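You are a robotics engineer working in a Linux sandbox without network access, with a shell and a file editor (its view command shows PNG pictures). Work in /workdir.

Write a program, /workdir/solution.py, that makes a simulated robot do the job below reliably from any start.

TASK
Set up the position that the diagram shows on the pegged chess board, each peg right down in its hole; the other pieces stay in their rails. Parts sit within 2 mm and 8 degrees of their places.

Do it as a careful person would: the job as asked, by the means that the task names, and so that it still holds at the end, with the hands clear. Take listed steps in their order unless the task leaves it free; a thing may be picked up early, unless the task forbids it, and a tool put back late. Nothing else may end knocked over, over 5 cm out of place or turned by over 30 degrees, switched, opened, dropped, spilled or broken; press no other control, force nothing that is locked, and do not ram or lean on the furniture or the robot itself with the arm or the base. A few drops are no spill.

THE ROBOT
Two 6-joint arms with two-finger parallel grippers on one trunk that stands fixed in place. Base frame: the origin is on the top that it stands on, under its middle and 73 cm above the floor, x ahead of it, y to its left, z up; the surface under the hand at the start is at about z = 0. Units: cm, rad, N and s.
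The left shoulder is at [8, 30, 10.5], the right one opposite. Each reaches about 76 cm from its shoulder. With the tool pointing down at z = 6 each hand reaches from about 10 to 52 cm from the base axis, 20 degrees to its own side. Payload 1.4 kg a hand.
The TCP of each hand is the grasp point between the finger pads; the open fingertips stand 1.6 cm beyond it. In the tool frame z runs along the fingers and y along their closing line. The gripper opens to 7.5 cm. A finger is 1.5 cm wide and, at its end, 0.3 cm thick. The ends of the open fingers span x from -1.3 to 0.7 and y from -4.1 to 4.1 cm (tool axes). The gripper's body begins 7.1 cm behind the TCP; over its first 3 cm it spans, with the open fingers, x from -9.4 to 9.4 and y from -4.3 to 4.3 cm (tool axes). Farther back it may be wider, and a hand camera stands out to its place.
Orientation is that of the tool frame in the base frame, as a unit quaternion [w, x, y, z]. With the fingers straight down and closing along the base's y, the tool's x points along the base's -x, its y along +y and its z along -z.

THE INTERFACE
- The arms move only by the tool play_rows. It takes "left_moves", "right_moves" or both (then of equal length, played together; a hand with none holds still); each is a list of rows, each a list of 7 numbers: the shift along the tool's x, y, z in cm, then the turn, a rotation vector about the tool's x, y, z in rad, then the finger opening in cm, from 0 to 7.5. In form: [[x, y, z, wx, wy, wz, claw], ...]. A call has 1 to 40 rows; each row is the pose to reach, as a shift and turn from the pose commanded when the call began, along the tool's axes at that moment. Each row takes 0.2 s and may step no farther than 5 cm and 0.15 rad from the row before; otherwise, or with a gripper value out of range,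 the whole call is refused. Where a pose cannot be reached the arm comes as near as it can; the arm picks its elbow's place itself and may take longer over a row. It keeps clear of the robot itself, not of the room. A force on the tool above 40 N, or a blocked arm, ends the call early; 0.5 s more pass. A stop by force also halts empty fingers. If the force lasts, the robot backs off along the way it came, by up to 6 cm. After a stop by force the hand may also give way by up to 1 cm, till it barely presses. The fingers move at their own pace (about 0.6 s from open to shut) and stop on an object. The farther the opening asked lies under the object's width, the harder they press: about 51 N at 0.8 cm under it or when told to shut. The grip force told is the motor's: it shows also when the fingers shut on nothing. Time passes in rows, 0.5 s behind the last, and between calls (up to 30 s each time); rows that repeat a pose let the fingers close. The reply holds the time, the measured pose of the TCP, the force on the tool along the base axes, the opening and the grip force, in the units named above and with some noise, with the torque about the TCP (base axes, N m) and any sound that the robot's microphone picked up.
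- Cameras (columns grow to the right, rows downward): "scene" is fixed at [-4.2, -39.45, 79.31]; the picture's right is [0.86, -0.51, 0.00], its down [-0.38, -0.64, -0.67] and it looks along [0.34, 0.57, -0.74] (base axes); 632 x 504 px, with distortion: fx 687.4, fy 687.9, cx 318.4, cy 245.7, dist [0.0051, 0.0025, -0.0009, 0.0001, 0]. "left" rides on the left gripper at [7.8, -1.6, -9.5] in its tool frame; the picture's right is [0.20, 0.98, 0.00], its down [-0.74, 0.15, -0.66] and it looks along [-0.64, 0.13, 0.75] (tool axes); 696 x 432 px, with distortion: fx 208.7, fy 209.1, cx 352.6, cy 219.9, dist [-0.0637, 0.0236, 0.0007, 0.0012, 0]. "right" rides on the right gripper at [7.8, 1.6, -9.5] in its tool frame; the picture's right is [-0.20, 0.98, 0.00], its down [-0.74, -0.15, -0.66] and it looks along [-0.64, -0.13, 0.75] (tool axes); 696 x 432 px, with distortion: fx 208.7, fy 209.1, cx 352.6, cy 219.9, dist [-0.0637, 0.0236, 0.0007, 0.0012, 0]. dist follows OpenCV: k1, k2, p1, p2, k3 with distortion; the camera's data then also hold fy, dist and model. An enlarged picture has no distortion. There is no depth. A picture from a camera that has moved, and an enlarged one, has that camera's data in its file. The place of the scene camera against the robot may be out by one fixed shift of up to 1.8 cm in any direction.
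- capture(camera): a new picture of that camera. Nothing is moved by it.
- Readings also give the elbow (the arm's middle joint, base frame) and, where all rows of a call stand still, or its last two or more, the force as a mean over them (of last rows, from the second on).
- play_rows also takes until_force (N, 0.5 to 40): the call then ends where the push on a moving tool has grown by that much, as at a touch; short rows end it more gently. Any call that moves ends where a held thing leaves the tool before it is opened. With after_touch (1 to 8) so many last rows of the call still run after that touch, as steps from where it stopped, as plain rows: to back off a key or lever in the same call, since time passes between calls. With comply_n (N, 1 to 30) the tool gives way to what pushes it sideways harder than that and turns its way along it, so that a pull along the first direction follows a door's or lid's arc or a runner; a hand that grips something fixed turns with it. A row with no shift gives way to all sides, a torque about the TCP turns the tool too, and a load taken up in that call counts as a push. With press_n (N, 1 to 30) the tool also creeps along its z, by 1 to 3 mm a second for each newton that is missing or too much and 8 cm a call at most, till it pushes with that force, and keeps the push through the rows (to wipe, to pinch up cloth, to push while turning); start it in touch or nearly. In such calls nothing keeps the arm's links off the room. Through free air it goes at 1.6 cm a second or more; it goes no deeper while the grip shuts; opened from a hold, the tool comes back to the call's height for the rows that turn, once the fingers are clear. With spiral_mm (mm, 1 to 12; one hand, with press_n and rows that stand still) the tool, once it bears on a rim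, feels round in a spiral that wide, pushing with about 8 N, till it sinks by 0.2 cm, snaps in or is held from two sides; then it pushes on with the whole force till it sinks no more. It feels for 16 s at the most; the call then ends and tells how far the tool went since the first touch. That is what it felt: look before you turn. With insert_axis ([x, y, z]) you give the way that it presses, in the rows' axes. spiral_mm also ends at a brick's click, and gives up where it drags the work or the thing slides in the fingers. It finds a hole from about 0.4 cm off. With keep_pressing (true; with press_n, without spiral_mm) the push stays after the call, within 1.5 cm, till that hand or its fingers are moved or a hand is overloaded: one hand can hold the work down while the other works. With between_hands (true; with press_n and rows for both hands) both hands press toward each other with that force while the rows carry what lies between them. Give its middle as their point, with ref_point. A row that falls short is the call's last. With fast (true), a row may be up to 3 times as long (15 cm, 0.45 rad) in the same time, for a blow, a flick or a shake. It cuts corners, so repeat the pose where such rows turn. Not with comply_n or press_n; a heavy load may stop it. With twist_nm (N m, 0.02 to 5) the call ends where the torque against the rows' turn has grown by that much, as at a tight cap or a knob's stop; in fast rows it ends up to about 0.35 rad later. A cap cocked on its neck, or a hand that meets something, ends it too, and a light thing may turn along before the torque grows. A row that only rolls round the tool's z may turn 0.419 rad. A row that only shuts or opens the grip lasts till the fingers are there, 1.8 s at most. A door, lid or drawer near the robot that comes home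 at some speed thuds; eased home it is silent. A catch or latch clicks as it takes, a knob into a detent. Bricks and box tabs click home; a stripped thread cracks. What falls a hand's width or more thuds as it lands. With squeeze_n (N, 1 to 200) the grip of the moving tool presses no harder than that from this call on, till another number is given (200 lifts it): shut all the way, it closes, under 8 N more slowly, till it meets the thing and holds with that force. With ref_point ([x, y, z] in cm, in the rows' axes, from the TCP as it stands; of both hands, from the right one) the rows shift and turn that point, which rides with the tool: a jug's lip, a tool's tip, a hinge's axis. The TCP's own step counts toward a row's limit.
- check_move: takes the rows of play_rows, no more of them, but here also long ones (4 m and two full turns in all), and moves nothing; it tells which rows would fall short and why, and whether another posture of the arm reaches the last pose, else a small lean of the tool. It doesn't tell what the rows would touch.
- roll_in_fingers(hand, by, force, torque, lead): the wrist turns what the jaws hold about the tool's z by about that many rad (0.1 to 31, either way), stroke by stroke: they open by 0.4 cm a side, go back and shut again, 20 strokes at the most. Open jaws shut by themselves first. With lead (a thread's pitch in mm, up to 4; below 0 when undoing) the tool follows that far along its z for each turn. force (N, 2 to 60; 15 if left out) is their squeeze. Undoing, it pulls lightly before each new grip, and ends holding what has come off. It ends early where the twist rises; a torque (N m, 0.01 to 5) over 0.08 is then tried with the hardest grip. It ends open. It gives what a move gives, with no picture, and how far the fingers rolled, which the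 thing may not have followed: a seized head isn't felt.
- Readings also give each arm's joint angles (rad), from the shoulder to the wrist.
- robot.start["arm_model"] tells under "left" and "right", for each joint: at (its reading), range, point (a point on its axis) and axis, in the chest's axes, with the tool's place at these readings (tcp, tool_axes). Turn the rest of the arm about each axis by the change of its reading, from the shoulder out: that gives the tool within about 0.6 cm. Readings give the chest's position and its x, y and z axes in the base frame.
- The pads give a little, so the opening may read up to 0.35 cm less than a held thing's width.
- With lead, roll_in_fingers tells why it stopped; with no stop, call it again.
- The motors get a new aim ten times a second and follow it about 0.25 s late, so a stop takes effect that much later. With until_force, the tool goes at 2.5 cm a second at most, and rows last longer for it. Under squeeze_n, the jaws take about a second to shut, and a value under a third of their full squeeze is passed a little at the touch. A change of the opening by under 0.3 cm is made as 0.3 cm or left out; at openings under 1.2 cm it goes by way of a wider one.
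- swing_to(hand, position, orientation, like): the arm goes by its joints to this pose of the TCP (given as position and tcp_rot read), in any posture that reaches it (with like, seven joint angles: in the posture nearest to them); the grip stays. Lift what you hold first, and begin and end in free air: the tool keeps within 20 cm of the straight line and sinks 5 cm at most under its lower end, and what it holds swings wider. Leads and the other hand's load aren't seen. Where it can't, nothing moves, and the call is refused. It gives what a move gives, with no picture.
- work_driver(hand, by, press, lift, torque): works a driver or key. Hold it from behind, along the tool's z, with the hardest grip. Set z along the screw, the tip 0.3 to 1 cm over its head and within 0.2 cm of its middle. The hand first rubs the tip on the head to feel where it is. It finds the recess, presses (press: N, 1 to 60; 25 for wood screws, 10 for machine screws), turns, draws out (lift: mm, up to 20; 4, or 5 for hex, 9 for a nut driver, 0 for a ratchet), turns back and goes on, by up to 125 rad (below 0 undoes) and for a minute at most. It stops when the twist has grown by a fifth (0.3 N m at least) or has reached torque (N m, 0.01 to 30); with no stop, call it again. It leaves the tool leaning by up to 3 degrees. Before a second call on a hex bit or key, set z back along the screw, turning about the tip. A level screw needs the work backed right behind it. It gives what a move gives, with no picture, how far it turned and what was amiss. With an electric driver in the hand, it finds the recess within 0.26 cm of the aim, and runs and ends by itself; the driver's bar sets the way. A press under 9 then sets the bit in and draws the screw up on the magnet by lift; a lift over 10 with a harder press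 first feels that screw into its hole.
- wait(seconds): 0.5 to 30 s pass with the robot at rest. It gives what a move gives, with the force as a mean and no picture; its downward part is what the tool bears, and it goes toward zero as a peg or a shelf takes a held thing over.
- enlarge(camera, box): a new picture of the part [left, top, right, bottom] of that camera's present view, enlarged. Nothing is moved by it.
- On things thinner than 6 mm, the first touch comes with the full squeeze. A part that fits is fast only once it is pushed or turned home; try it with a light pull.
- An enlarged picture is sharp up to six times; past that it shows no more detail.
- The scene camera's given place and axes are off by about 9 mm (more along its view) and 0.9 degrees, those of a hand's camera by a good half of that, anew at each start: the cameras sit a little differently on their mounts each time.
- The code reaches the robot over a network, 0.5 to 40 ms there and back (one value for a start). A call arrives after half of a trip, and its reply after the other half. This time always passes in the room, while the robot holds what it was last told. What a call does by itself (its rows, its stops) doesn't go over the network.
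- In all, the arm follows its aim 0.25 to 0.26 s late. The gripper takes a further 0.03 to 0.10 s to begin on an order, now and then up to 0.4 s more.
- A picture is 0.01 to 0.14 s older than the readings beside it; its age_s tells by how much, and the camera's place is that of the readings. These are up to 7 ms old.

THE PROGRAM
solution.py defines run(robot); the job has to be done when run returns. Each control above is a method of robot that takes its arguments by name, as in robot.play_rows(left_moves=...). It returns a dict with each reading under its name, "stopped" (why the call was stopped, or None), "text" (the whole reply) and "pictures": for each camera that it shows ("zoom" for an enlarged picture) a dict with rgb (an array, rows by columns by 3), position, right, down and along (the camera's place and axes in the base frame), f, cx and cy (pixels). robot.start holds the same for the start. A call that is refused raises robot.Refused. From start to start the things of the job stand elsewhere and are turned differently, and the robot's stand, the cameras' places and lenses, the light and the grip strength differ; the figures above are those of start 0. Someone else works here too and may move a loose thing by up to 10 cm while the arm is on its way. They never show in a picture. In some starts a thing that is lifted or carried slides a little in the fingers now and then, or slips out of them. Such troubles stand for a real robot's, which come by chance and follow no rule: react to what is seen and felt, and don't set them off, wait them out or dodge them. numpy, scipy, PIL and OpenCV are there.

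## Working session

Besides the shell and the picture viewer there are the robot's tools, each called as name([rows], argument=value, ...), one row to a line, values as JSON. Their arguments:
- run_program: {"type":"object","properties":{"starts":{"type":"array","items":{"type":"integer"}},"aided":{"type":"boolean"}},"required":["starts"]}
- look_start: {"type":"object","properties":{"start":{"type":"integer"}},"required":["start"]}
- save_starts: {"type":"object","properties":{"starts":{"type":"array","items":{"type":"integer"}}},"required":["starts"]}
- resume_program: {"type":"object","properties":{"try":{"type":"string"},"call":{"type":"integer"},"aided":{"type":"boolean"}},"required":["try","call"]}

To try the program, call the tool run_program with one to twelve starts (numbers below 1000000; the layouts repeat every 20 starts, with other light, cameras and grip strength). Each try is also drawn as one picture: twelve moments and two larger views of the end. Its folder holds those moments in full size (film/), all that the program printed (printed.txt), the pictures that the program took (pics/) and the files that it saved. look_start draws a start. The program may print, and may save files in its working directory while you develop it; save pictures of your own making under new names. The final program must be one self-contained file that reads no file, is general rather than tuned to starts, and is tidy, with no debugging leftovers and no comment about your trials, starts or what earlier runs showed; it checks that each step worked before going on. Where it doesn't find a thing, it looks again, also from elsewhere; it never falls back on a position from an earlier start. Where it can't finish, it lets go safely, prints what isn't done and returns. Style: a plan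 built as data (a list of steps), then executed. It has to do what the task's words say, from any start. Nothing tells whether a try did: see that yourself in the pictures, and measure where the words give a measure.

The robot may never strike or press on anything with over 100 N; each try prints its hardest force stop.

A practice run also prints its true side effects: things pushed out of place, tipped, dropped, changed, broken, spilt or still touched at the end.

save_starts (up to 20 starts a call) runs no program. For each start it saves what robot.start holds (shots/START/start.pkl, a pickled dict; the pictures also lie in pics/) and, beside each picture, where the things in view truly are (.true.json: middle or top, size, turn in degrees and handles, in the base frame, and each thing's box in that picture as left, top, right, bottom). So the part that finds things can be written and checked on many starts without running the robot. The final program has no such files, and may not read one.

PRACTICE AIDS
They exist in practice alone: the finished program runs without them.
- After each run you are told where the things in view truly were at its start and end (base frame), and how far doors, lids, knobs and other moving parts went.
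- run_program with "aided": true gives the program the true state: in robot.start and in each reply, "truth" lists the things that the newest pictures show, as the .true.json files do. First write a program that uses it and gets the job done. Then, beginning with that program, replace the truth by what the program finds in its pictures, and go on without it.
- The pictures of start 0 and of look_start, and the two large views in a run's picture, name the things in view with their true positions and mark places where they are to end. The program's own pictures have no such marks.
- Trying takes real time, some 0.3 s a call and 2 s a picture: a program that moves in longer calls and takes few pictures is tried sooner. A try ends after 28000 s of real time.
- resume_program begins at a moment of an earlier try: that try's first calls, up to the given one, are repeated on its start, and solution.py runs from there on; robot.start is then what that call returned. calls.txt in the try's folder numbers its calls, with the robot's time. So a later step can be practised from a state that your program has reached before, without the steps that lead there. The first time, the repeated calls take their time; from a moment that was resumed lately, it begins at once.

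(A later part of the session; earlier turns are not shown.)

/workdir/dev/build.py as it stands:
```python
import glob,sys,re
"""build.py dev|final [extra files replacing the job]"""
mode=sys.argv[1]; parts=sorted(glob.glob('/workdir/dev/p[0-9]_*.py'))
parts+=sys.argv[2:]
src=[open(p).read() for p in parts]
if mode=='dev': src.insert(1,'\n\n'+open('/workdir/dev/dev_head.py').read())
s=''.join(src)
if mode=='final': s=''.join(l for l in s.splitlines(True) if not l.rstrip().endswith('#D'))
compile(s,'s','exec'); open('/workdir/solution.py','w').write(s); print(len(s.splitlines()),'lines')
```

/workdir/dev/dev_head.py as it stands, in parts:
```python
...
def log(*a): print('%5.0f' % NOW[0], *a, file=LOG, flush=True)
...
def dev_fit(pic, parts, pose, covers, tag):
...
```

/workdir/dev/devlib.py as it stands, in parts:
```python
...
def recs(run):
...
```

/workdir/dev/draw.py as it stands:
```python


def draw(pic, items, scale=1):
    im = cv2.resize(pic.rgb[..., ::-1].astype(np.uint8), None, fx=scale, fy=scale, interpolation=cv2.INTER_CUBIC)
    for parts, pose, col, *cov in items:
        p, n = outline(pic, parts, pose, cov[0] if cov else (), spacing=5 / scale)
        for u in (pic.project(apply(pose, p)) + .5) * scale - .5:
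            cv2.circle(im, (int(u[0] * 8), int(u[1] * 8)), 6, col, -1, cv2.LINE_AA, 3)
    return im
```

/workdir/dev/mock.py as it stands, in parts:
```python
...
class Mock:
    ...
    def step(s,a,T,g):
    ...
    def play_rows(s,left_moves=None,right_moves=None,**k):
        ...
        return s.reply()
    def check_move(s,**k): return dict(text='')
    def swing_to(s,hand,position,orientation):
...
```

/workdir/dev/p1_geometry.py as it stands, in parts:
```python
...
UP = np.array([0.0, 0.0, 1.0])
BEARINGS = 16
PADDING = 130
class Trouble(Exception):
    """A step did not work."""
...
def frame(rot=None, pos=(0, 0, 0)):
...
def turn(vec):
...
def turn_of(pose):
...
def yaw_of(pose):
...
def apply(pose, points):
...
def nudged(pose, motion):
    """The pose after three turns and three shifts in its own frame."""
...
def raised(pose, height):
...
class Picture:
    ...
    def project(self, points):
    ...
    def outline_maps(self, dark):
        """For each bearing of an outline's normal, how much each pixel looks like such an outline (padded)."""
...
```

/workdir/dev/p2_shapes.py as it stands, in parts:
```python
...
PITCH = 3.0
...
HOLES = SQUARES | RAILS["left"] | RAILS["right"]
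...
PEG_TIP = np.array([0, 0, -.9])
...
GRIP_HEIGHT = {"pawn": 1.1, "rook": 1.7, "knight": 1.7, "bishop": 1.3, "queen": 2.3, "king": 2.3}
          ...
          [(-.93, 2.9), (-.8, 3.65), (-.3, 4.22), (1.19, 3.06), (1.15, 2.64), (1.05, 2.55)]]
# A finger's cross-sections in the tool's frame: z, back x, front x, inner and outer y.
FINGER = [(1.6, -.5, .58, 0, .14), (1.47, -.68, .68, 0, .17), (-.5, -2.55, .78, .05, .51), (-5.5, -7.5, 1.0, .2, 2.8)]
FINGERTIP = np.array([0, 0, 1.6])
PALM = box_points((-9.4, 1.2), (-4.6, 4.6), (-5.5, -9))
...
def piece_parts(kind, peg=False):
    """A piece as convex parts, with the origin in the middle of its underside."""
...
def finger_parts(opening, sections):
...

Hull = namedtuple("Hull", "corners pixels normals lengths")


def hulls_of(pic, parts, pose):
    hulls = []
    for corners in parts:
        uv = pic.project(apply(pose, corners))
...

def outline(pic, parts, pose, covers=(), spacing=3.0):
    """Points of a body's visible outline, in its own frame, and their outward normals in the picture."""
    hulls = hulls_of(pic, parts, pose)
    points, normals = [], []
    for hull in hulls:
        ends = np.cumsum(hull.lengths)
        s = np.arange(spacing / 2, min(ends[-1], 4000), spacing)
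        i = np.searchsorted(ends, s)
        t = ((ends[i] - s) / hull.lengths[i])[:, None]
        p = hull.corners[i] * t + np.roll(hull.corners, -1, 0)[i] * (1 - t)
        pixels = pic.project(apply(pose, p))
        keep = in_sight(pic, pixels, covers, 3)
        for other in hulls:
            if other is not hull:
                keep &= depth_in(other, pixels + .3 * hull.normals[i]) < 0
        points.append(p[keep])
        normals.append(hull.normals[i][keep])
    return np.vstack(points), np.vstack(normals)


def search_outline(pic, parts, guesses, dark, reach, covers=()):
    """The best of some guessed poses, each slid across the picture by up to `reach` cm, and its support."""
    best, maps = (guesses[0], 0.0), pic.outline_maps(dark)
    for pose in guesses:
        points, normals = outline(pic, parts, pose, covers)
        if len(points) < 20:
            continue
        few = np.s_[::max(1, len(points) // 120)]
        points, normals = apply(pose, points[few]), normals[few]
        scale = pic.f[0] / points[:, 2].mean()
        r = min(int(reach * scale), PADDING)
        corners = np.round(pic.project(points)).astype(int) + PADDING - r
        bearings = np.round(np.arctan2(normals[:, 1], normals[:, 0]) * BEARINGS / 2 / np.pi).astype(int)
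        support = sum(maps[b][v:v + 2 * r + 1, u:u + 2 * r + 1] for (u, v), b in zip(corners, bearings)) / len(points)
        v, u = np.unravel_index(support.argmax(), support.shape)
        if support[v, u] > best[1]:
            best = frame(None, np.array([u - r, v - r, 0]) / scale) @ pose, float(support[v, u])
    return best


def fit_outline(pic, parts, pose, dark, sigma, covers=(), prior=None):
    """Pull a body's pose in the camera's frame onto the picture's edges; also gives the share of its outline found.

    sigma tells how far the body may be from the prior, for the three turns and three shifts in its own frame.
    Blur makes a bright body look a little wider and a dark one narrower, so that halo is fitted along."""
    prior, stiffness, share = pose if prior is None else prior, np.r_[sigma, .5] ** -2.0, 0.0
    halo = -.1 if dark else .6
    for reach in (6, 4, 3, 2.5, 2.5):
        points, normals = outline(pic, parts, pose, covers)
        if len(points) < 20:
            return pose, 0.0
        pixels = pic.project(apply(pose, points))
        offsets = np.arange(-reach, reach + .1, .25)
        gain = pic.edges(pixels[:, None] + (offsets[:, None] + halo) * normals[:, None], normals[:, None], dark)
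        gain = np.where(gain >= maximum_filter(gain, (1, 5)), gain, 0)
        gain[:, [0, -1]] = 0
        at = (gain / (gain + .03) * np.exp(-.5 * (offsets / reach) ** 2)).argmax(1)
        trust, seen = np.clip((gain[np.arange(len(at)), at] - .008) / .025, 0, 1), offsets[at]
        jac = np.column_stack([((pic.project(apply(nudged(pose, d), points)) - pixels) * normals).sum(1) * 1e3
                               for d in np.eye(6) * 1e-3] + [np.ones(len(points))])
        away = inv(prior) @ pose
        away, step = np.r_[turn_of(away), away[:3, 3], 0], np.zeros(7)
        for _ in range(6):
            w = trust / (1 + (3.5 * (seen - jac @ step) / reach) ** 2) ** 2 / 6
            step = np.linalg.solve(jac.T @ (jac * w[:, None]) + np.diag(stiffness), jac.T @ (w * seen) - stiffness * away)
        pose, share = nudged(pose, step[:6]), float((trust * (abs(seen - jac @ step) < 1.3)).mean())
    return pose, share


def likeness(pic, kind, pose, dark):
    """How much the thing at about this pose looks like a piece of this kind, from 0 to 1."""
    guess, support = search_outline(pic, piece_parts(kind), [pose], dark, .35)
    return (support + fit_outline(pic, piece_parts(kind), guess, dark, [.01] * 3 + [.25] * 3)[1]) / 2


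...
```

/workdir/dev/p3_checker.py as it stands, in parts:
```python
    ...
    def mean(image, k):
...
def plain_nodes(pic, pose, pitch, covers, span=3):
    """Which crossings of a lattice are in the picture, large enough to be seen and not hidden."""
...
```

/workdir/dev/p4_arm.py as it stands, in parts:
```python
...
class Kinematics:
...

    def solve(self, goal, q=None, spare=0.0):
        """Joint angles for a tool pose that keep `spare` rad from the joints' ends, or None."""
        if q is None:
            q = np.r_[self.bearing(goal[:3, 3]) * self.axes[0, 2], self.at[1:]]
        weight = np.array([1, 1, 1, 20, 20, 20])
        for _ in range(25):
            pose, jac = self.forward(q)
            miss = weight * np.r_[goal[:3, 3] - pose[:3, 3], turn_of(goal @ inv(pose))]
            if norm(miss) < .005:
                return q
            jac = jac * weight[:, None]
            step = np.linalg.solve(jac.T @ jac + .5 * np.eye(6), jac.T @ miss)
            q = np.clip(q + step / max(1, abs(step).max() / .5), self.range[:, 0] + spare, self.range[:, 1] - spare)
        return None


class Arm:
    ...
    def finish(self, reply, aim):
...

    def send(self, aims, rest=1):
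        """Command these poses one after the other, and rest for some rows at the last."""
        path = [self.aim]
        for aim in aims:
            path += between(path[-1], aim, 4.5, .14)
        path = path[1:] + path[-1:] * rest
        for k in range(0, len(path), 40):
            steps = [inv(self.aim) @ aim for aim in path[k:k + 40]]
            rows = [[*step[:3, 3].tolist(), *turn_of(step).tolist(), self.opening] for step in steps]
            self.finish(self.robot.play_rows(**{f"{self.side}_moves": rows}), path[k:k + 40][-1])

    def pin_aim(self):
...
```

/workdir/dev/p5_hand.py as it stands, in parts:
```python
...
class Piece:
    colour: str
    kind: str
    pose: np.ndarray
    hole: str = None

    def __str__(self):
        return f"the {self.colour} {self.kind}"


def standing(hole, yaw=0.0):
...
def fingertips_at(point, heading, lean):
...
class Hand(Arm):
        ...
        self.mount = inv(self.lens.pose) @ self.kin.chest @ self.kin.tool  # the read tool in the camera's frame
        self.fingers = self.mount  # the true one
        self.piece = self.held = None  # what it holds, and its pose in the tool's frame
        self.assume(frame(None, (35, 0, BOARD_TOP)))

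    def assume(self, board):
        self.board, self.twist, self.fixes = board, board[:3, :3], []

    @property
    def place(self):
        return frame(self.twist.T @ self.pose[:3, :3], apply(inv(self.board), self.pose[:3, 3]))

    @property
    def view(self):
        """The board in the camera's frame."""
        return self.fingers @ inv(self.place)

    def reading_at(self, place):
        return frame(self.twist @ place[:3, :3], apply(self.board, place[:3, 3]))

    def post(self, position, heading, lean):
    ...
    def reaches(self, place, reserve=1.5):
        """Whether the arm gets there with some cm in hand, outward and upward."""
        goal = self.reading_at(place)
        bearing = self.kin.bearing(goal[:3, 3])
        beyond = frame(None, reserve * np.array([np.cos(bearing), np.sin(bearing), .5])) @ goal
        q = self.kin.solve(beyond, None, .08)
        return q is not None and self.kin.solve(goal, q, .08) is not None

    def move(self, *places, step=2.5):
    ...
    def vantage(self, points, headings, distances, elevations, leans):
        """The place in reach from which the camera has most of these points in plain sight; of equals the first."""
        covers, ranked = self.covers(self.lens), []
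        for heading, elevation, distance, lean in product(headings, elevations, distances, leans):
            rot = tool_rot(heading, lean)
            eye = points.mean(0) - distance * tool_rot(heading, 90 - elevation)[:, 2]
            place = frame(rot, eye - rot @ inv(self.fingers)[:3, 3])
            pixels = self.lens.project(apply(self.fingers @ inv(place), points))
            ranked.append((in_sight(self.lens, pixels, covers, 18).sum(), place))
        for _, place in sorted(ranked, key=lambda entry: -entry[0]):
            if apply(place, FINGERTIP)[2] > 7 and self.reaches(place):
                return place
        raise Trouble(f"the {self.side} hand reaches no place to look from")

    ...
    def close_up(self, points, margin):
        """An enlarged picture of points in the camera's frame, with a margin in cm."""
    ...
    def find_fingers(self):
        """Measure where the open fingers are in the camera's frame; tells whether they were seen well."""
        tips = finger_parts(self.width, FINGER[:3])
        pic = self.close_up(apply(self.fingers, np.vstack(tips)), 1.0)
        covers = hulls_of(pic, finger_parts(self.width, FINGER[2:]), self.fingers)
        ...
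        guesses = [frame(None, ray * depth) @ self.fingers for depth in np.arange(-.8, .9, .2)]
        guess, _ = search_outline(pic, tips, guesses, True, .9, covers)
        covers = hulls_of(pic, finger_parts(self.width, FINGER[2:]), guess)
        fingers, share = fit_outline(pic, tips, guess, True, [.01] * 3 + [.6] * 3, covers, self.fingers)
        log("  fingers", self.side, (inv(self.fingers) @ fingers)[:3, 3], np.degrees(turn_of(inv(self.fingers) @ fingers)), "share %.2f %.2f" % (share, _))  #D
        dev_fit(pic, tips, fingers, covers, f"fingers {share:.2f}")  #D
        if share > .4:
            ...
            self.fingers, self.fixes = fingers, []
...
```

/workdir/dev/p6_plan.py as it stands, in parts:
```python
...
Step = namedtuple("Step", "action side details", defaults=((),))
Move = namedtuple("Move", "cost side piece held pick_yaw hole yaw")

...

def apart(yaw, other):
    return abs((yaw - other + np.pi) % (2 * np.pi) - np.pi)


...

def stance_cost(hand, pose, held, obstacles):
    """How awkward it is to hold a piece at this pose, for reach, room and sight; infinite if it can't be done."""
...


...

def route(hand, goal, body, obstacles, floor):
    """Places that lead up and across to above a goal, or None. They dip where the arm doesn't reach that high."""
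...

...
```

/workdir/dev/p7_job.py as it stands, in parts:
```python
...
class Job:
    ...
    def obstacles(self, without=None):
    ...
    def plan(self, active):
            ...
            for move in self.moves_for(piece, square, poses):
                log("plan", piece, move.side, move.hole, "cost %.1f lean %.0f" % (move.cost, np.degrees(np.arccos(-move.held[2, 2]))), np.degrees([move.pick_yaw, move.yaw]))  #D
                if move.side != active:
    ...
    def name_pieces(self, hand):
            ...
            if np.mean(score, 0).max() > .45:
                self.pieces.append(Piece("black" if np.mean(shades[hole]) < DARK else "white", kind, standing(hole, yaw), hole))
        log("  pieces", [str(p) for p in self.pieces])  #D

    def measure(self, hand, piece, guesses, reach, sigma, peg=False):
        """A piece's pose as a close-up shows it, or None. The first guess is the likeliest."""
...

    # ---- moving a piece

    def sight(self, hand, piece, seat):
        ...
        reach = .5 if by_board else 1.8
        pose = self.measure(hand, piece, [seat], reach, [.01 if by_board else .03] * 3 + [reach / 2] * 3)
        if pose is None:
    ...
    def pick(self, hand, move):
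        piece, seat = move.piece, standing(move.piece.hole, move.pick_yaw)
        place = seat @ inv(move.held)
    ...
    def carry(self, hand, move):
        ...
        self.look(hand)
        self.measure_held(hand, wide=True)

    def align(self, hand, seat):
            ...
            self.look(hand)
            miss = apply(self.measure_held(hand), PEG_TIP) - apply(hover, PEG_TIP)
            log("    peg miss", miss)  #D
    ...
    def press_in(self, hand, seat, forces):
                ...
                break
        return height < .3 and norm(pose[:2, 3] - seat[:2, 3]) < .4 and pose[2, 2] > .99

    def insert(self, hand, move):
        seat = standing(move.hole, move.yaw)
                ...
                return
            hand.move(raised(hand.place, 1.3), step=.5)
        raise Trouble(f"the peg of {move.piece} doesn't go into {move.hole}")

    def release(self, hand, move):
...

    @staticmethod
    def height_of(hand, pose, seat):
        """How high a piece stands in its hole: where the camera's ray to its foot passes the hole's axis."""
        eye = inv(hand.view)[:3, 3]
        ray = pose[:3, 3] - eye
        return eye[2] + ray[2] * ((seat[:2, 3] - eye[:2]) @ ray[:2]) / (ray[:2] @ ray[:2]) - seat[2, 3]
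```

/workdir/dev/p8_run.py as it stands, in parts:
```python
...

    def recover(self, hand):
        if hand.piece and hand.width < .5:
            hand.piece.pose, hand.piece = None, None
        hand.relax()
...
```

```bash
cd /workdir/dev && python - <<'E'
s=open('p2_shapes.py').read()
i=s.index('def search_outline('); j=s.index('def fit_outline(')
s=s[:i]+'''def search_outline(pic, parts, guesses, dark, reach, covers=()):
    """Guessed poses, each slid across the picture by up to `reach` cm to where it fits best; the best come first."""
    matches, maps = [Match(guesses[0], 0.0, -np.inf)], pic.outline_maps(dark)
    for pose in guesses:
        points, normals = outline(pic, parts, pose, covers)
        if len(points) < 20:
            continue
        count, few = len(points), np.s_[::max(1, len(points) // 120)]
        points, normals = apply(pose, points[few]), normals[few]
        scale = pic.f[0] / points[:, 2].mean()
        r = min(int(reach * scale), PADDING)
        corners = np.round(pic.project(points)).astype(int) + PADDING - r
        bearings = np.round(np.arctan2(normals[:, 1], normals[:, 0]) * BEARINGS / 2 / np.pi).astype(int)
        support = sum(maps[b][v:v + 2 * r + 1, u:u + 2 * r + 1] for (u, v), b in zip(corners, bearings)) / len(points)
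        v, u = np.unravel_index(support.argmax(), support.shape)
        slid = frame(None, np.array([u - r, v - r, 0]) / scale) @ pose
        matches.append(Match(slid, support[v, u], (support[v, u] - CHANCE) * count * SPACING / scale))
    return sorted(matches, key=lambda match: -match.evidence)


'''+s[j:]
s=s.replace('''Hull = namedtuple("Hull", "corners pixels normals lengths")
''','''Hull = namedtuple("Hull", "corners pixels normals lengths")
# support is how much an outline lies on edges, from 0 to 1; evidence is its length in cm times that, beyond chance.
Match = namedtuple("Match", "pose support evidence")
CHANCE = .35
SPACING = 3.0
''').replace("covers=(), spacing=3.0):","covers=(), spacing=SPACING):")
s=s.replace("""    guess, support = search_outline(pic, piece_parts(kind), [pose], dark, .35)
""","""    guess, support, _ = search_outline(pic, piece_parts(kind), [pose], dark, .35)[0]
""")
s=s.replace('''def likeness(''','''def find_outline(pic, parts, guesses, dark, reach, sigma, covers=(), tries=1):
    """The best match after fitting the likeliest of some guessed poses."""
    fits = [fit_outline(pic, parts, match.pose, dark, sigma, covers)[0]
            for match in search_outline(pic, parts, guesses, dark, reach, covers)[:tries]]
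    return search_outline(pic, parts, fits, dark, 0, covers)[0]


def likeness(''')
open('p2_shapes.py','w').write(s)
s=open('p5_hand.py').read()
s=s.replace("guess, _ = search_outline(pic, tips, guesses, True, .9, covers)","guess = search_outline(pic, tips, guesses, True, .9, covers)[0].pose").replace('"share %.2f %.2f" % (share, _)','"share %.2f" % share')
open('p5_hand.py','w').write(s)
E
cat > t28.py <<'E'
exec(open('devlib.py').read())
rng=np.random.default_rng(0)
def held_cases(run):
    rec=recs(run)
    for k,r in enumerate(rec[:-1]):
        n=rec[k+1]
        if r['pic'].f[0]>400 and r['piece'] and n['piece']:
            held=n['held']
            if run=='012_start0' and r['t']>89:
                if r['t']>92: continue
                held=r['held']
            z=(inv(r['view'])@r['fingers']@held)[2,3]
            if z>.7: yield r,held
SIG=[.03,.08,.03,.2,.1,.2]
def attempt(r,prior):
    pic=r['pic']; col,kind=r['piece']; dark=col=='black'; F=r['fingers']
    cov=hulls_of(pic,finger_parts(r['width'],FINGER[:3])+finger_parts(r['width'],FINGER[2:])+[PALM],F)
    parts=[apply(prior,p) for p in piece_parts(kind,True)]
    ray=inv(F)[:3,3]/norm(inv(F)[:3,3])*(1,0,1)
    a=find_outline(pic,parts,[F],dark,.15,SIG,cov)
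    b=find_outline(pic,parts,[F@frame(turn([0,np.radians(p),0]),d*ray) for p in range(-40,41,8) for d in (-.6,0,.6)],dark,1.2,SIG,cov,3)
    return [(inv(F)@m.pose@prior,m) for m in (a,b)]
if __name__=='__main__':
  for run in sys.argv[1:]:
    for r,held in held_cases(run):
        s='%s %3.0f %s %-6s f%4.0f'%(run[:3],r['t'],r['piece'][0][0],r['piece'][1],r['pic'].f[0]); t=time.time()
        for k in range(3):
            prior=held if k==0 else frame(turn([0,rng.uniform(-.45,.45),0]),rng.uniform(-.5,.5,3)*(1,0,1))@held
            s+=' |'
            for H,m in attempt(r,prior): s+=' e%.2f s%.2f E%4.1f'%(norm(apply(H,PEG_TIP)-apply(held,PEG_TIP)),m.support,m.evidence)
        print(s,'%.1fs'%((time.time()-t)/3))
E
python t28.py 010_start0 012_start0 012_start8
```

```text
010  68 b king   f 508 | e0.01 s0.84 E 6.8 e0.01 s0.84 E 6.8 | e0.40 s0.73 E 5.3 e0.04 s0.86 E 7.2 | e1.50 s0.34 E-0.1 e0.01 s0.86 E 7.0 0.3s
010  70 b king   f 673 | e0.02 s0.82 E 6.8 e0.02 s0.82 E 6.8 | e0.88 s0.51 E 2.3 e0.00 s0.81 E 6.5 | e1.28 s0.54 E 2.9 e0.04 s0.81 E 6.7 0.4s
010  72 b king   f 669 | e0.00 s0.84 E 7.0 e0.00 s0.84 E 7.0 | e1.53 s0.40 E 0.7 e0.01 s0.84 E 7.0 | e2.34 s0.31 E-0.4 e0.01 s0.84 E 7.0 0.3s
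010  98 b bishop f 589 | e0.03 s0.86 E 4.8 e0.09 s0.87 E 5.0 | e0.19 s0.79 E 4.7 e0.08 s0.83 E 5.1 | e0.60 s0.60 E 2.4 e0.12 s0.86 E 5.1 0.3s
010 100 b bishop f 816 | e0.02 s0.88 E 5.5 e0.05 s0.89 E 5.6 | e0.75 s0.39 E 0.3 e0.05 s0.88 E 5.7 | e0.07 s0.86 E 4.9 e0.05 s0.88 E 5.7 0.4s
010 108 b bishop f 816 | e0.02 s0.87 E 5.2 e0.04 s0.88 E 5.4 | e0.03 s0.87 E 5.2 e0.02 s0.86 E 5.3 | e0.07 s0.81 E 4.5 e0.04 s0.86 E 5.4 0.4s
010 132 b pawn   f 707 | e0.01 s0.84 E 3.0 e0.01 s0.84 E 3.0 | e1.00 s0.29 E-0.3 e0.06 s0.83 E 3.1 | e0.92 s0.43 E 0.5 e0.05 s0.81 E 2.9 0.3s
010 134 b pawn   f1031 | e0.02 s0.82 E 3.1 e0.02 s0.82 E 3.1 | e0.13 s0.73 E 2.4 e0.01 s0.83 E 3.1 | e0.47 s0.49 E 0.8 e0.05 s0.82 E 3.1 0.3s
010 138 b pawn   f1033 | e0.02 s0.80 E 2.9 e0.02 s0.80 E 2.9 | e0.57 s0.49 E 0.9 e0.01 s0.80 E 2.9 | e0.80 s0.36 E 0.0 e0.03 s0.79 E 2.9 0.3s
010 176 w king   f 528 | e0.06 s0.73 E 5.3 e0.24 s0.72 E 5.5 | e0.12 s0.66 E 4.2 e0.13 s0.73 E 5.5 | e0.82 s0.45 E 1.3 e0.14 s0.73 E 5.5 0.3s
010 178 w king   f 725 | e0.06 s0.78 E 6.2 e0.20 s0.78 E 6.6 | e0.70 s0.53 E 2.7 e0.15 s0.80 E 6.6 | e0.50 s0.66 E 4.2 e0.10 s0.78 E 6.3 0.3s
010 182 w king   f 725 | e0.06 s0.80 E 6.4 e0.19 s0.79 E 6.7 | e1.44 s0.37 E 0.2 e0.19 s0.79 E 6.5 | e1.66 s0.32 E-0.3 e0.17 s0.78 E 6.5 0.3s
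012  40 w knight f 634 | e0.03 s0.75 E 4.0 e0.03 s0.75 E 4.0 | e0.75 s0.61 E 2.4 e0.09 s0.74 E 4.2 | e0.24 s0.70 E 3.7 e0.05 s0.75 E 4.1 0.2s
012  42 w knight f 898 | e0.04 s0.70 E 3.5 e0.04 s0.70 E 3.5 | e0.77 s0.51 E 1.7 e0.15 s0.71 E 3.6 | e1.63 s0.40 E 0.4 e0.06 s0.70 E 3.7 0.2s
012  45 w knight f 887 | e0.05 s0.74 E 3.9 e0.05 s0.74 E 3.9 | e0.17 s0.58 E 2.5 e0.05 s0.71 E 3.7 | e1.32 s0.41 E 0.6 e0.09 s0.74 E 3.9 0.2s
012  48 w knight f 882 | e0.01 s0.74 E 3.9 e0.01 s0.74 E 3.9 | e0.21 s0.61 E 2.5 e0.01 s0.73 E 3.9 | e1.12 s0.32 E-0.2 e0.00 s0.74 E 3.9 0.2s
012  68 w knight f 622 | e0.01 s0.77 E 4.7 e0.27 s0.78 E 5.0 | e1.74 s0.34 E-0.1 e0.08 s0.79 E 4.9 | e1.13 s0.42 E 0.8 e0.25 s0.78 E 5.0 0.2s
012  70 w knight f 881 | e0.00 s0.75 E 4.4 e0.00 s0.75 E 4.4 | e1.28 s0.42 E 0.9 e0.22 s0.77 E 4.9 | e0.42 s0.55 E 2.2 e0.06 s0.75 E 4.5 0.2s
012  71 w knight f 881 | e0.01 s0.76 E 4.5 e0.01 s0.76 E 4.5 | e0.44 s0.41 E 0.7 e0.25 s0.77 E 5.0 | e0.04 s0.76 E 4.5 e0.06 s0.76 E 4.7 0.2s
012  91 w knight f 639 | e0.02 s0.73 E 2.3 e0.31 s0.73 E 2.4 | e1.53 s0.29 E-0.3 e0.26 s0.75 E 2.4 | e1.53 s0.44 E 0.5 e0.09 s0.70 E 2.2 0.2s
012  29 w knight f 595 | e0.03 s0.76 E 4.7 e0.03 s0.76 E 4.7 | e0.66 s0.55 E 2.2 e0.05 s0.76 E 4.6 | e0.70 s0.43 E 1.0 e0.06 s0.75 E 4.5 0.2s
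012  31 w knight f 850 | e0.00 s0.76 E 4.5 e0.00 s0.76 E 4.5 | e1.19 s0.29 E-0.7 e0.01 s0.75 E 4.4 | e0.91 s0.48 E 1.5 e0.01 s0.75 E 4.5 0.2s
012  33 w knight f 849 | e0.00 s0.77 E 4.7 e0.00 s0.77 E 4.7 | e0.98 s0.29 E-0.7 e0.00 s0.78 E 4.7 | e0.93 s0.42 E 0.8 e0.03 s0.77 E 4.7 0.2s
012  52 w knight f 596 | e0.01 s0.78 E 4.3 e0.01 s0.78 E 4.3 | e0.19 s0.70 E 3.7 e0.01 s0.78 E 4.4 | e0.01 s0.78 E 4.4 e0.01 s0.78 E 4.4 0.2s
012  54 w knight f 835 | e0.01 s0.72 E 3.7 e0.01 s0.72 E 3.7 | e0.13 s0.63 E 2.9 e0.17 s0.70 E 3.7 | e1.44 s0.36 E 0.1 e0.05 s0.72 E 3.6 0.2s
012  58 w knight f 835 | e0.00 s0.75 E 4.0 e0.00 s0.75 E 4.0 | e1.10 s0.25 E-0.8 e0.01 s0.75 E 4.0 | e0.42 s0.54 E 1.9 e0.05 s0.72 E 3.7 0.2s
012  76 w knight f 593 | e0.01 s0.74 E 4.3 e0.01 s0.74 E 4.3 | e0.03 s0.75 E 4.3 e0.07 s0.74 E 4.4 | e1.23 s0.36 E 0.1 e0.08 s0.76 E 4.5 0.2s
012  78 w knight f 840 | e0.01 s0.75 E 4.4 e0.01 s0.75 E 4.4 | e1.13 s0.45 E 1.3 e0.07 s0.72 E 4.2 | e1.20 s0.45 E 1.1 e0.07 s0.73 E 4.3 0.2s
012  81 w knight f 841 | e0.00 s0.74 E 4.3 e0.00 s0.74 E 4.3 | e1.56 s0.40 E 0.6 e0.02 s0.75 E 4.5 | e0.25 s0.62 E 3.1 e0.00 s0.75 E 4.4 0.2s
012  82 w knight f 841 | e0.00 s0.77 E 4.7 e0.00 s0.77 E 4.7 | e0.37 s0.51 E 1.8 e0.01 s0.76 E 4.5 | e0.94 s0.58 E 2.5 e0.00 s0.75 E 4.5 0.2s
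012 102 w knight f 606 | e0.01 s0.70 E 2.1 e0.25 s0.70 E 2.2 | e0.46 s0.63 E 1.7 e0.17 s0.72 E 2.1 | e1.37 s0.30 E-0.4 e0.17 s0.71 E 2.2 0.2s
012 104 w knight f 866 | e0.00 s0.73 E 2.2 e0.20 s0.72 E 2.3 | e1.25 s0.31 E-0.2 e0.07 s0.75 E 2.4 | e2.02 s0.33 E-0.2 e0.13 s0.70 E 2.1 0.2s
012 108 w knight f 861 | e0.01 s0.74 E 2.3 e0.23 s0.75 E 2.5 | e0.74 s0.47 E 0.9 e0.16 s0.79 E 2.7 | e0.92 s0.49 E 0.9 e0.17 s0.79 E 2.6 0.2s
```

```bash
cd /workdir/dev && python - <<'E'
s=open('p6_plan.py').read()
i=s.index('Move = namedtuple'); j=s.index('def apart(')
s=s[:i]+'''Move = namedtuple("Move", "cost side piece held hole yaw")

OPENING = 3.4
HEADINGS = range(-120, 121, 15)
LEAN_COSTS = {15: .6, 22: 0, 28: 0, 35: 0}
TURN_COSTS = {"knight": 12, "king": 5}


'''+s[j:]
i=s.index('def stance_cost('); j=s.index('def route(')
s=s[:i]+'''def stance_cost(hand, place, spot, obstacles):
    """How awkward it is to work on a spot from a place, for reach, room and sight; infinite if it can't be done."""
    body = hand.body(OPENING)
    gap = min(obstacles.gap(apply(raised(place, height), body)) for height in (0, 1, 2, 3))
    if gap < .25 or not hand.reaches(raised(place, 3.5)) or not hand.reaches(place, 0):
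        return np.inf
    view, reading = hand.fingers @ inv(place), hand.reading_at(place)
    sight = obstacles.gap(np.linspace(inv(view)[:3, 3], spot, 15))
    crossings_seen = plain_nodes(hand.lens, view, PITCH, hand.covers(hand.lens, OPENING)).sum()
    stretched = not hand.reaches(raised(place, 7))
    sideways = apart(yaw_of(reading) + np.pi, hand.kin.bearing(reading[:3, 3]))
    failures = sum(norm(other[:3, 3] - place[:3, 3]) < 2 and norm(turn_of(inv(other) @ place)) < .35
                   for other in hand.failures)
    return (4 * np.exp(-gap / .5) + 2 * np.exp(-max(sight, 0) / .7) + 4 * np.exp(-crossings_seen / 9)
            + .7 * stretched + .3 * sideways ** 2 + 3 * failures)


def grip_cost(piece, askew):
    """A knight is best held between muzzle and mane, else squarely by its flat sides; any other grip turns it."""
    side_on = abs(np.sin(askew))
    return 0 if piece.kind != "knight" or side_on > .8 else 1 if side_on < .1 else np.inf


def best_move(hand, piece, pose, hole, obstacles):
    """The least awkward way for this hand to bring a piece from a pose to a hole, turning it little; or None."""
    yaw, spots, options = yaw_of(pose), (pose[:3, 3], HOLES[hole]), []
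    if hand.piece is piece:
        for spin in np.radians(np.arange(-180, 180, 15)):
            cost = stance_cost(hand, standing(hole, yaw + spin) @ inv(hand.held), spots[1], obstacles)
            options.append((cost, hand.held, yaw + spin))
    for lean, lean_cost in () if hand.piece is piece else LEAN_COSTS.items():
        places = [{h: fingertips_at(spot + GRIP_HEIGHT[piece.kind] * UP, h, lean) for h in HEADINGS} for spot in spots]
        picks, puts = ({h: stance_cost(hand, place, spot, obstacles) for h, place in stances.items()}
                       for spot, stances in zip(spots, places))
        for a, b in product(HEADINGS, repeat=2):
            cost = picks[a] + puts[b] + lean_cost + grip_cost(piece, yaw - np.radians(a))
            options.append((cost, inv(places[0][a]) @ pose, yaw + np.radians(b - a)))
    moves = [Move(cost + TURN_COSTS.get(piece.kind, 2) * apart(end, piece.facing), hand.side, piece, held, hole, end)
             for cost, held, end in options if cost < np.inf]
    for move in sorted(moves, key=lambda move: move.cost):
        ends = [standing(hole, move.yaw)] + [pose] * (hand.piece is not piece)
        if all(hand.clears_body(end @ inv(move.held)) for end in ends):
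            return move
    return None


'''+s[j:]
open('p6_plan.py','w').write(s)

s=open('p4_arm.py').read()
s=s.replace('''    def send(self, aims, rest=1):''','''    def rows(self, aims):
        steps = [inv(self.aim) @ aim for aim in aims]
        return {f"{self.side}_moves": [[*step[:3, 3].tolist(), *turn_of(step).tolist(), self.opening] for step in steps]}

    def send(self, aims, rest=1):''')
s=s.replace('''            steps = [inv(self.aim) @ aim for aim in path[k:k + 40]]
            rows = [[*step[:3, 3].tolist(), *turn_of(step).tolist(), self.opening] for step in steps]
            self.finish(self.robot.play_rows(**{f"{self.side}_moves": rows}), path[k:k + 40][-1])
''','''            self.finish(self.robot.play_rows(**self.rows(path[k:k + 40])), path[k:k + 40][-1])
''')
s=s.replace('''    def solve(self, goal''','''    def outward(self, pose, by):
        bearing = self.bearing(pose[:3, 3])
        return frame(None, (by * np.cos(bearing), by * np.sin(bearing), 0)) @ pose

    def solve(self, goal''')
open('p4_arm.py','w').write(s)

s=open('p5_hand.py').read()
s=s.replace('''    hole: str = None
''','''    hole: str
    facing: float  # its turn about the upright at the start
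''')
s=s.replace('''        bearing = self.kin.bearing(goal[:3, 3])
        beyond = frame(None, reserve * np.array([np.cos(bearing), np.sin(bearing), .5])) @ goal
        q = self.kin.solve(beyond, None, .08)
        return q is not None and self.kin.solve(goal, q, .08) is not None
''','''        q = self.kin.solve(raised(self.kin.outward(goal, reserve), reserve / 2), None, .08)
        return q is not None and self.kin.solve(goal, q, .08) is not None

    def clears_body(self, place):
        """Whether the arm can go straight down to a place, and a little nearer, without meeting the robot's body."""
        goal = self.kin.outward(self.reading_at(place), -1.2)
        rows = self.rows([raised(goal, height) for height in (7, 3.5, -.5)])
        return "robot's body" not in self.robot.check_move(**rows)["text"]
''')
s=s.replace("if apply(place, FINGERTIP)[2] > 7 and self.reaches(place):","if apply(place, FINGERTIP)[2] > 7 and self.reaches(place) and self.clears_body(place):")
s=s.replace("""in the tool's frame
        self.assume""","""in the tool's frame
        self.failures = []  # places at which something went wrong
        self.assume""")
open('p5_hand.py','w').write(s)

s=open('p7_job.py').read()
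s=s.replace("kind, standing(hole, yaw), hole))","kind, standing(hole, yaw), hole, yaw))")
s=s.replace('np.degrees([move.pick_yaw, move.yaw]))  #D','np.degrees([yaw_of(p @ inv(move.held) @ frame(turn(UP * np.pi))) for p in (poses[piece], standing(move.hole, move.yaw))]))  #D')
i=s.index('    def measure('); j=s.index('    # ---- moving a piece')
s=s[:i]+'''    def close_up(self, hand, piece, pose, margin):
        """An enlarged picture of a piece at about this pose, and what hides parts of it there."""
        pic = hand.close_up(apply(hand.view @ pose, np.vstack(piece_parts(piece.kind, True))), margin)
        covers = hand.covers(pic)
        for other in self.pieces:
            if other is not piece and other.pose is not None:
                middle = apply(hand.view @ other.pose, 2 * UP)
                if 3 < middle[2] and norm(middle) < norm(apply(hand.view @ pose, 2 * UP)):
                    covers += hulls_of(pic, [np.vstack(piece_parts(other.kind))], hand.view @ other.pose)
        return pic, covers

    def measure(self, hand, piece, seat, reach, sigma):
        """The pose of a piece that stands within `reach` cm of a seat, or None."""
        pic, covers = self.close_up(hand, piece, seat, reach + .2)
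        match = find_outline(pic, piece_parts(piece.kind), [hand.view @ seat], piece.dark, reach, sigma, covers)
        change = inv(seat) @ inv(hand.view) @ match.pose  #D
        log("    measure", piece, "support %.2f E %.1f" % match[1:], "at", (seat @ change)[:3, 3], "off", (seat @ change)[:3, 3] - seat[:3, 3], np.degrees(turn_of(change)))  #D
        dev_fit(pic, piece_parts(piece.kind), match.pose, covers, f"{piece.kind} {match.support:.2f} {match.evidence:.1f}")  #D
        return inv(hand.view) @ match.pose if match.support > PLAIN else None

    def measure_held(self, hand, peg=True):
        """Measure how the piece lies in the fingers, and give its pose.

        Its distance from the camera is known better than its outline tells, unless it has slid or pivoted."""
        piece = hand.piece
        if hand.width < .5:
            raise Trouble(f"{piece} is out of the fingers")
        pic, covers = self.close_up(hand, piece, hand.place @ hand.held, .7)
        eye = inv(hand.fingers)[:3, 3]
        sightline = hand.fingers @ frame(turn([0, np.arctan2(-eye[0], -eye[2]), 0]))
        held = inv(sightline) @ hand.fingers @ hand.held
        parts = [apply(held, part) for part in piece_parts(piece.kind, peg)]
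        slides = [nudged(sightline, [0, np.radians(pivot), 0, 0, 0, depth])
                  for pivot, depth in product(range(-40, 41, 8), (-.6, 0, .6))]
        match = find_outline(pic, parts, [sightline], piece.dark, .15, [.03, .03, .03, .2, .1, .03], covers)
        slid = find_outline(pic, parts, slides, piece.dark, 1.2, [.03, .1, .03, .4, .1, .4], covers, tries=3)
        log("    held %.2f %.1f" % match[1:], (inv(sightline) @ match.pose)[:3, 3], np.degrees(turn_of(inv(sightline) @ match.pose)), "slid %.2f %.1f" % slid[1:], (inv(sightline) @ slid.pose)[:3, 3], np.degrees(turn_of(inv(sightline) @ slid.pose)), "w", hand.width)  #D
        if slid.evidence > match.evidence + (.7 if norm(match.pose[:3, 3] - sightline[:3, 3]) < .15 else 0):
            log("    SLID")  #D
            match = slid
        dev_fit(pic, parts, match.pose, covers, f"{piece.kind} {match.support:.2f} {match.evidence:.1f}")  #D
        if match.support < PLAIN:
            raise Trouble(f"{piece} can't be made out in the fingers")
        hand.held = inv(hand.fingers) @ match.pose @ held
        return hand.place @ hand.held

'''+s[j:]
s=s.replace("self.measure(hand, piece, [seat],","self.measure(hand, piece, seat,")
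s=s.replace("piece, seat = move.piece, standing(move.piece.hole, move.pick_yaw)","piece, seat = move.piece, move.piece.pose")
s=s.replace("self.measure_held(hand, wide=True)","self.measure_held(hand)")
s=s.replace('''        return height < .3 and norm(pose[:2, 3] - seat[:2, 3]) < .4 and pose[2, 2] > .99
''','''        return height < .3 and norm(pose[:3, 3] - seat[:3, 3]) < .5 and pose[2, 2] > .99
''')
s=s.replace('''                return
            hand.move(raised(hand.place, 1.3), step=.5)
''','''                return
            self.learn_from_touch(hand)
            hand.move(raised(hand.place, 1.3), step=.5)
''')
s=s.replace('''    def insert(self, hand, move):''','''    @staticmethod
    def learn_from_touch(hand):
        """A peg that missed its hole stands on the board, which tells its distance from the camera."""
        eye, tip = inv(hand.view)[:3, 3], apply(hand.place @ hand.held, PEG_TIP)
        if abs(tip[2]) < .4:
            hand.held = inv(hand.place) @ frame(None, (tip - eye) * tip[2] / (eye[2] - tip[2])) @ hand.place @ hand.held

    def insert(self, hand, move):''')
open('p7_job.py','w').write(s)
s=open('p5_hand.py').read()
s=s.replace('''    def __str__(self):''','''    @property
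    def dark(self):
        return self.colour == "black"

    def __str__(self):''')
open('p5_hand.py','w').write(s)
s=open('p2_shapes.py').read()
s=s.replace("CHANCE = .35\n","CHANCE, PLAIN = .35, .52\n")
open('p2_shapes.py','w').write(s)
s=open('p8_run.py').read()
s=s.replace('''    def recover(self, hand):
''','''    def recover(self, hand):
        hand.failures.append(hand.place)
''')
open('p8_run.py','w').write(s)
s=open('mock.py').read()
s=s.replace("def check_move(s,**k): return dict(text='')","""def check_move(s,left_moves=None,right_moves=None):
        a=s.A['left' if left_moves else 'right']; s.n+=1; bad=False
        for r in np.array(left_moves or right_moves):
            c=apply(a['cmd']@frame(turn(r[3:6]),r[:3]),a['cam'][:3,3])-a['k'].foot; bad|=np.hypot(norm(c[:2]),max(c[2]-3,0))<9.5
        return dict(text="robot's body" if bad else '')""")
open('mock.py','w').write(s)
E
cat > mk.sh <<'E'
#!/bin/bash
# mk.sh "args1" "args2" ... : run mocks two at a time
cd /workdir/dev; printf '%s\n' "$@" | OMP_NUM_THREADS=1 xargs -P2 -I{} sh -c 'o=$(python mock.py {} 2>&1 | grep -v "^The diagram"); s=$(echo {} | cut -d" " -f1); echo "== {}"; echo "$o"; [ -n "$PLAN" ] && grep -h "plan" /workdir/tmp/mock$s/log.txt; true'
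E
chmod +x mk.sh; python build.py dev && PLAN=1 ./mk.sh 0 12 4 8
```

```text
1365 lines
== 0
END 0 t 202 calls 344 pics 121 real 64 wrook:d1 wpawn:b3 wking:g2 wknight:f4 bbishop:e6 bking:c7 bpawn:g6
   34 plan the black king right c7 cost 2.2 lean 35 [30. 30.]
   34 plan the black bishop right e6 cost 1.5 lean 28 [0. 0.]
   34 plan the black pawn right g6 cost 0.7 lean 22 [45. 45.]
   34 plan the white king left g2 cost 0.4 lean 22 [-30. -30.]
   34 plan the white knight left f4 cost 1.1 lean 22 [-30. -30.]
   34 plan the white rook left d1 cost 2.5 lean 22 [45. 30.]
   34 plan the white pawn left b3 cost 0.6 lean 22 [-15. -15.]
== 12
END 12 t 204 calls 263 pics 121 real 64 wrook:d1 wpawn:b3 wking:g2 wknight:f4 bbishop:e6 bking:c7 bpawn:g6
   34 plan the black king right c7 cost 0.7 lean 22 [15. 15.]
   34 plan the black bishop right e6 cost 1.6 lean 22 [-30. -30.]
   34 plan the black pawn right g6 cost 0.9 lean 22 [45. 45.]
   34 plan the white king left g2 cost 1.0 lean 35 [-45. -45.]
   34 plan the white knight left f4 cost 1.8 lean 35 [-30. -30.]
   34 plan the white rook left d1 cost 1.5 lean 22 [-120. -120.]
   34 plan the white pawn left b3 cost 0.7 lean 22 [-15. -15.]
== 8
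END 8 t 204 calls 242 pics 121 real 65 wrook:d1 wpawn:b3 wking:g2 wknight:f4 bbishop:e6 bking:c7 bpawn:g6
   34 plan the black king right c7 cost 1.4 lean 35 [30. 30.]
   34 plan the black bishop right e6 cost 1.3 lean 28 [0. 0.]
   34 plan the black pawn right g6 cost 0.8 lean 22 [45. 45.]
   34 plan the white king left g2 cost 0.4 lean 22 [-45. -45.]
   34 plan the white knight left f4 cost 1.2 lean 22 [-30. -30.]
   34 plan the white rook left d1 cost 1.1 lean 22 [15. 15.]
   34 plan the white pawn left b3 cost 0.7 lean 22 [-15. -15.]
== 4
END 4 t 202 calls 267 pics 121 real 66 wrook:d1 wpawn:b3 wking:g2 wknight:f4 bbishop:e6 bking:c7 bpawn:g6
   33 plan the black king right c7 cost 0.7 lean 22 [30. 30.]
   33 plan the black bishop right e6 cost 1.6 lean 22 [-30. -30.]
   33 plan the black pawn right g6 cost 0.9 lean 22 [45. 45.]
   33 plan the white king left g2 cost 0.3 lean 22 [-45. -45.]
   33 plan the white knight left f4 cost 1.1 lean 22 [-30. -30.]
   33 plan the white rook left d1 cost 1.4 lean 22 [-120. -120.]
   33 plan the white pawn left b3 cost 0.8 lean 22 [-15. -15.]
```

```bash
cd /workdir/dev && python - <<'E'
s=open('p6_plan.py').read()
s=s.replace('''    for move in sorted(moves, key=lambda move: move.cost):
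        ends = [standing(hole, move.yaw)] + [pose] * (hand.piece is not piece)
        if all(hand.clears_body(end @ inv(move.held)) for end in ends):
            return move
    return None
''','''    blocked = []
    for move in sorted(moves, key=lambda move: move.cost):
        places = [end @ inv(move.held) for end in [standing(hole, move.yaw)] + [pose] * (hand.piece is not piece)]
        if not any(np.allclose(place, other, atol=1e-6) for place in places for other in blocked):
            if not (newly := [place for place in places if not hand.clears_body(place)]):
                return move
            blocked += newly
    return None
''')
open('p6_plan.py','w').write(s)
E
python build.py dev && ./mk.sh 0
```

```text
1368 lines
== 0
END 0 t 203 calls 275 pics 121 real 65 wrook:d1 wpawn:b3 wking:g2 wknight:f4 bbishop:e6 bking:c7 bpawn:g6
```

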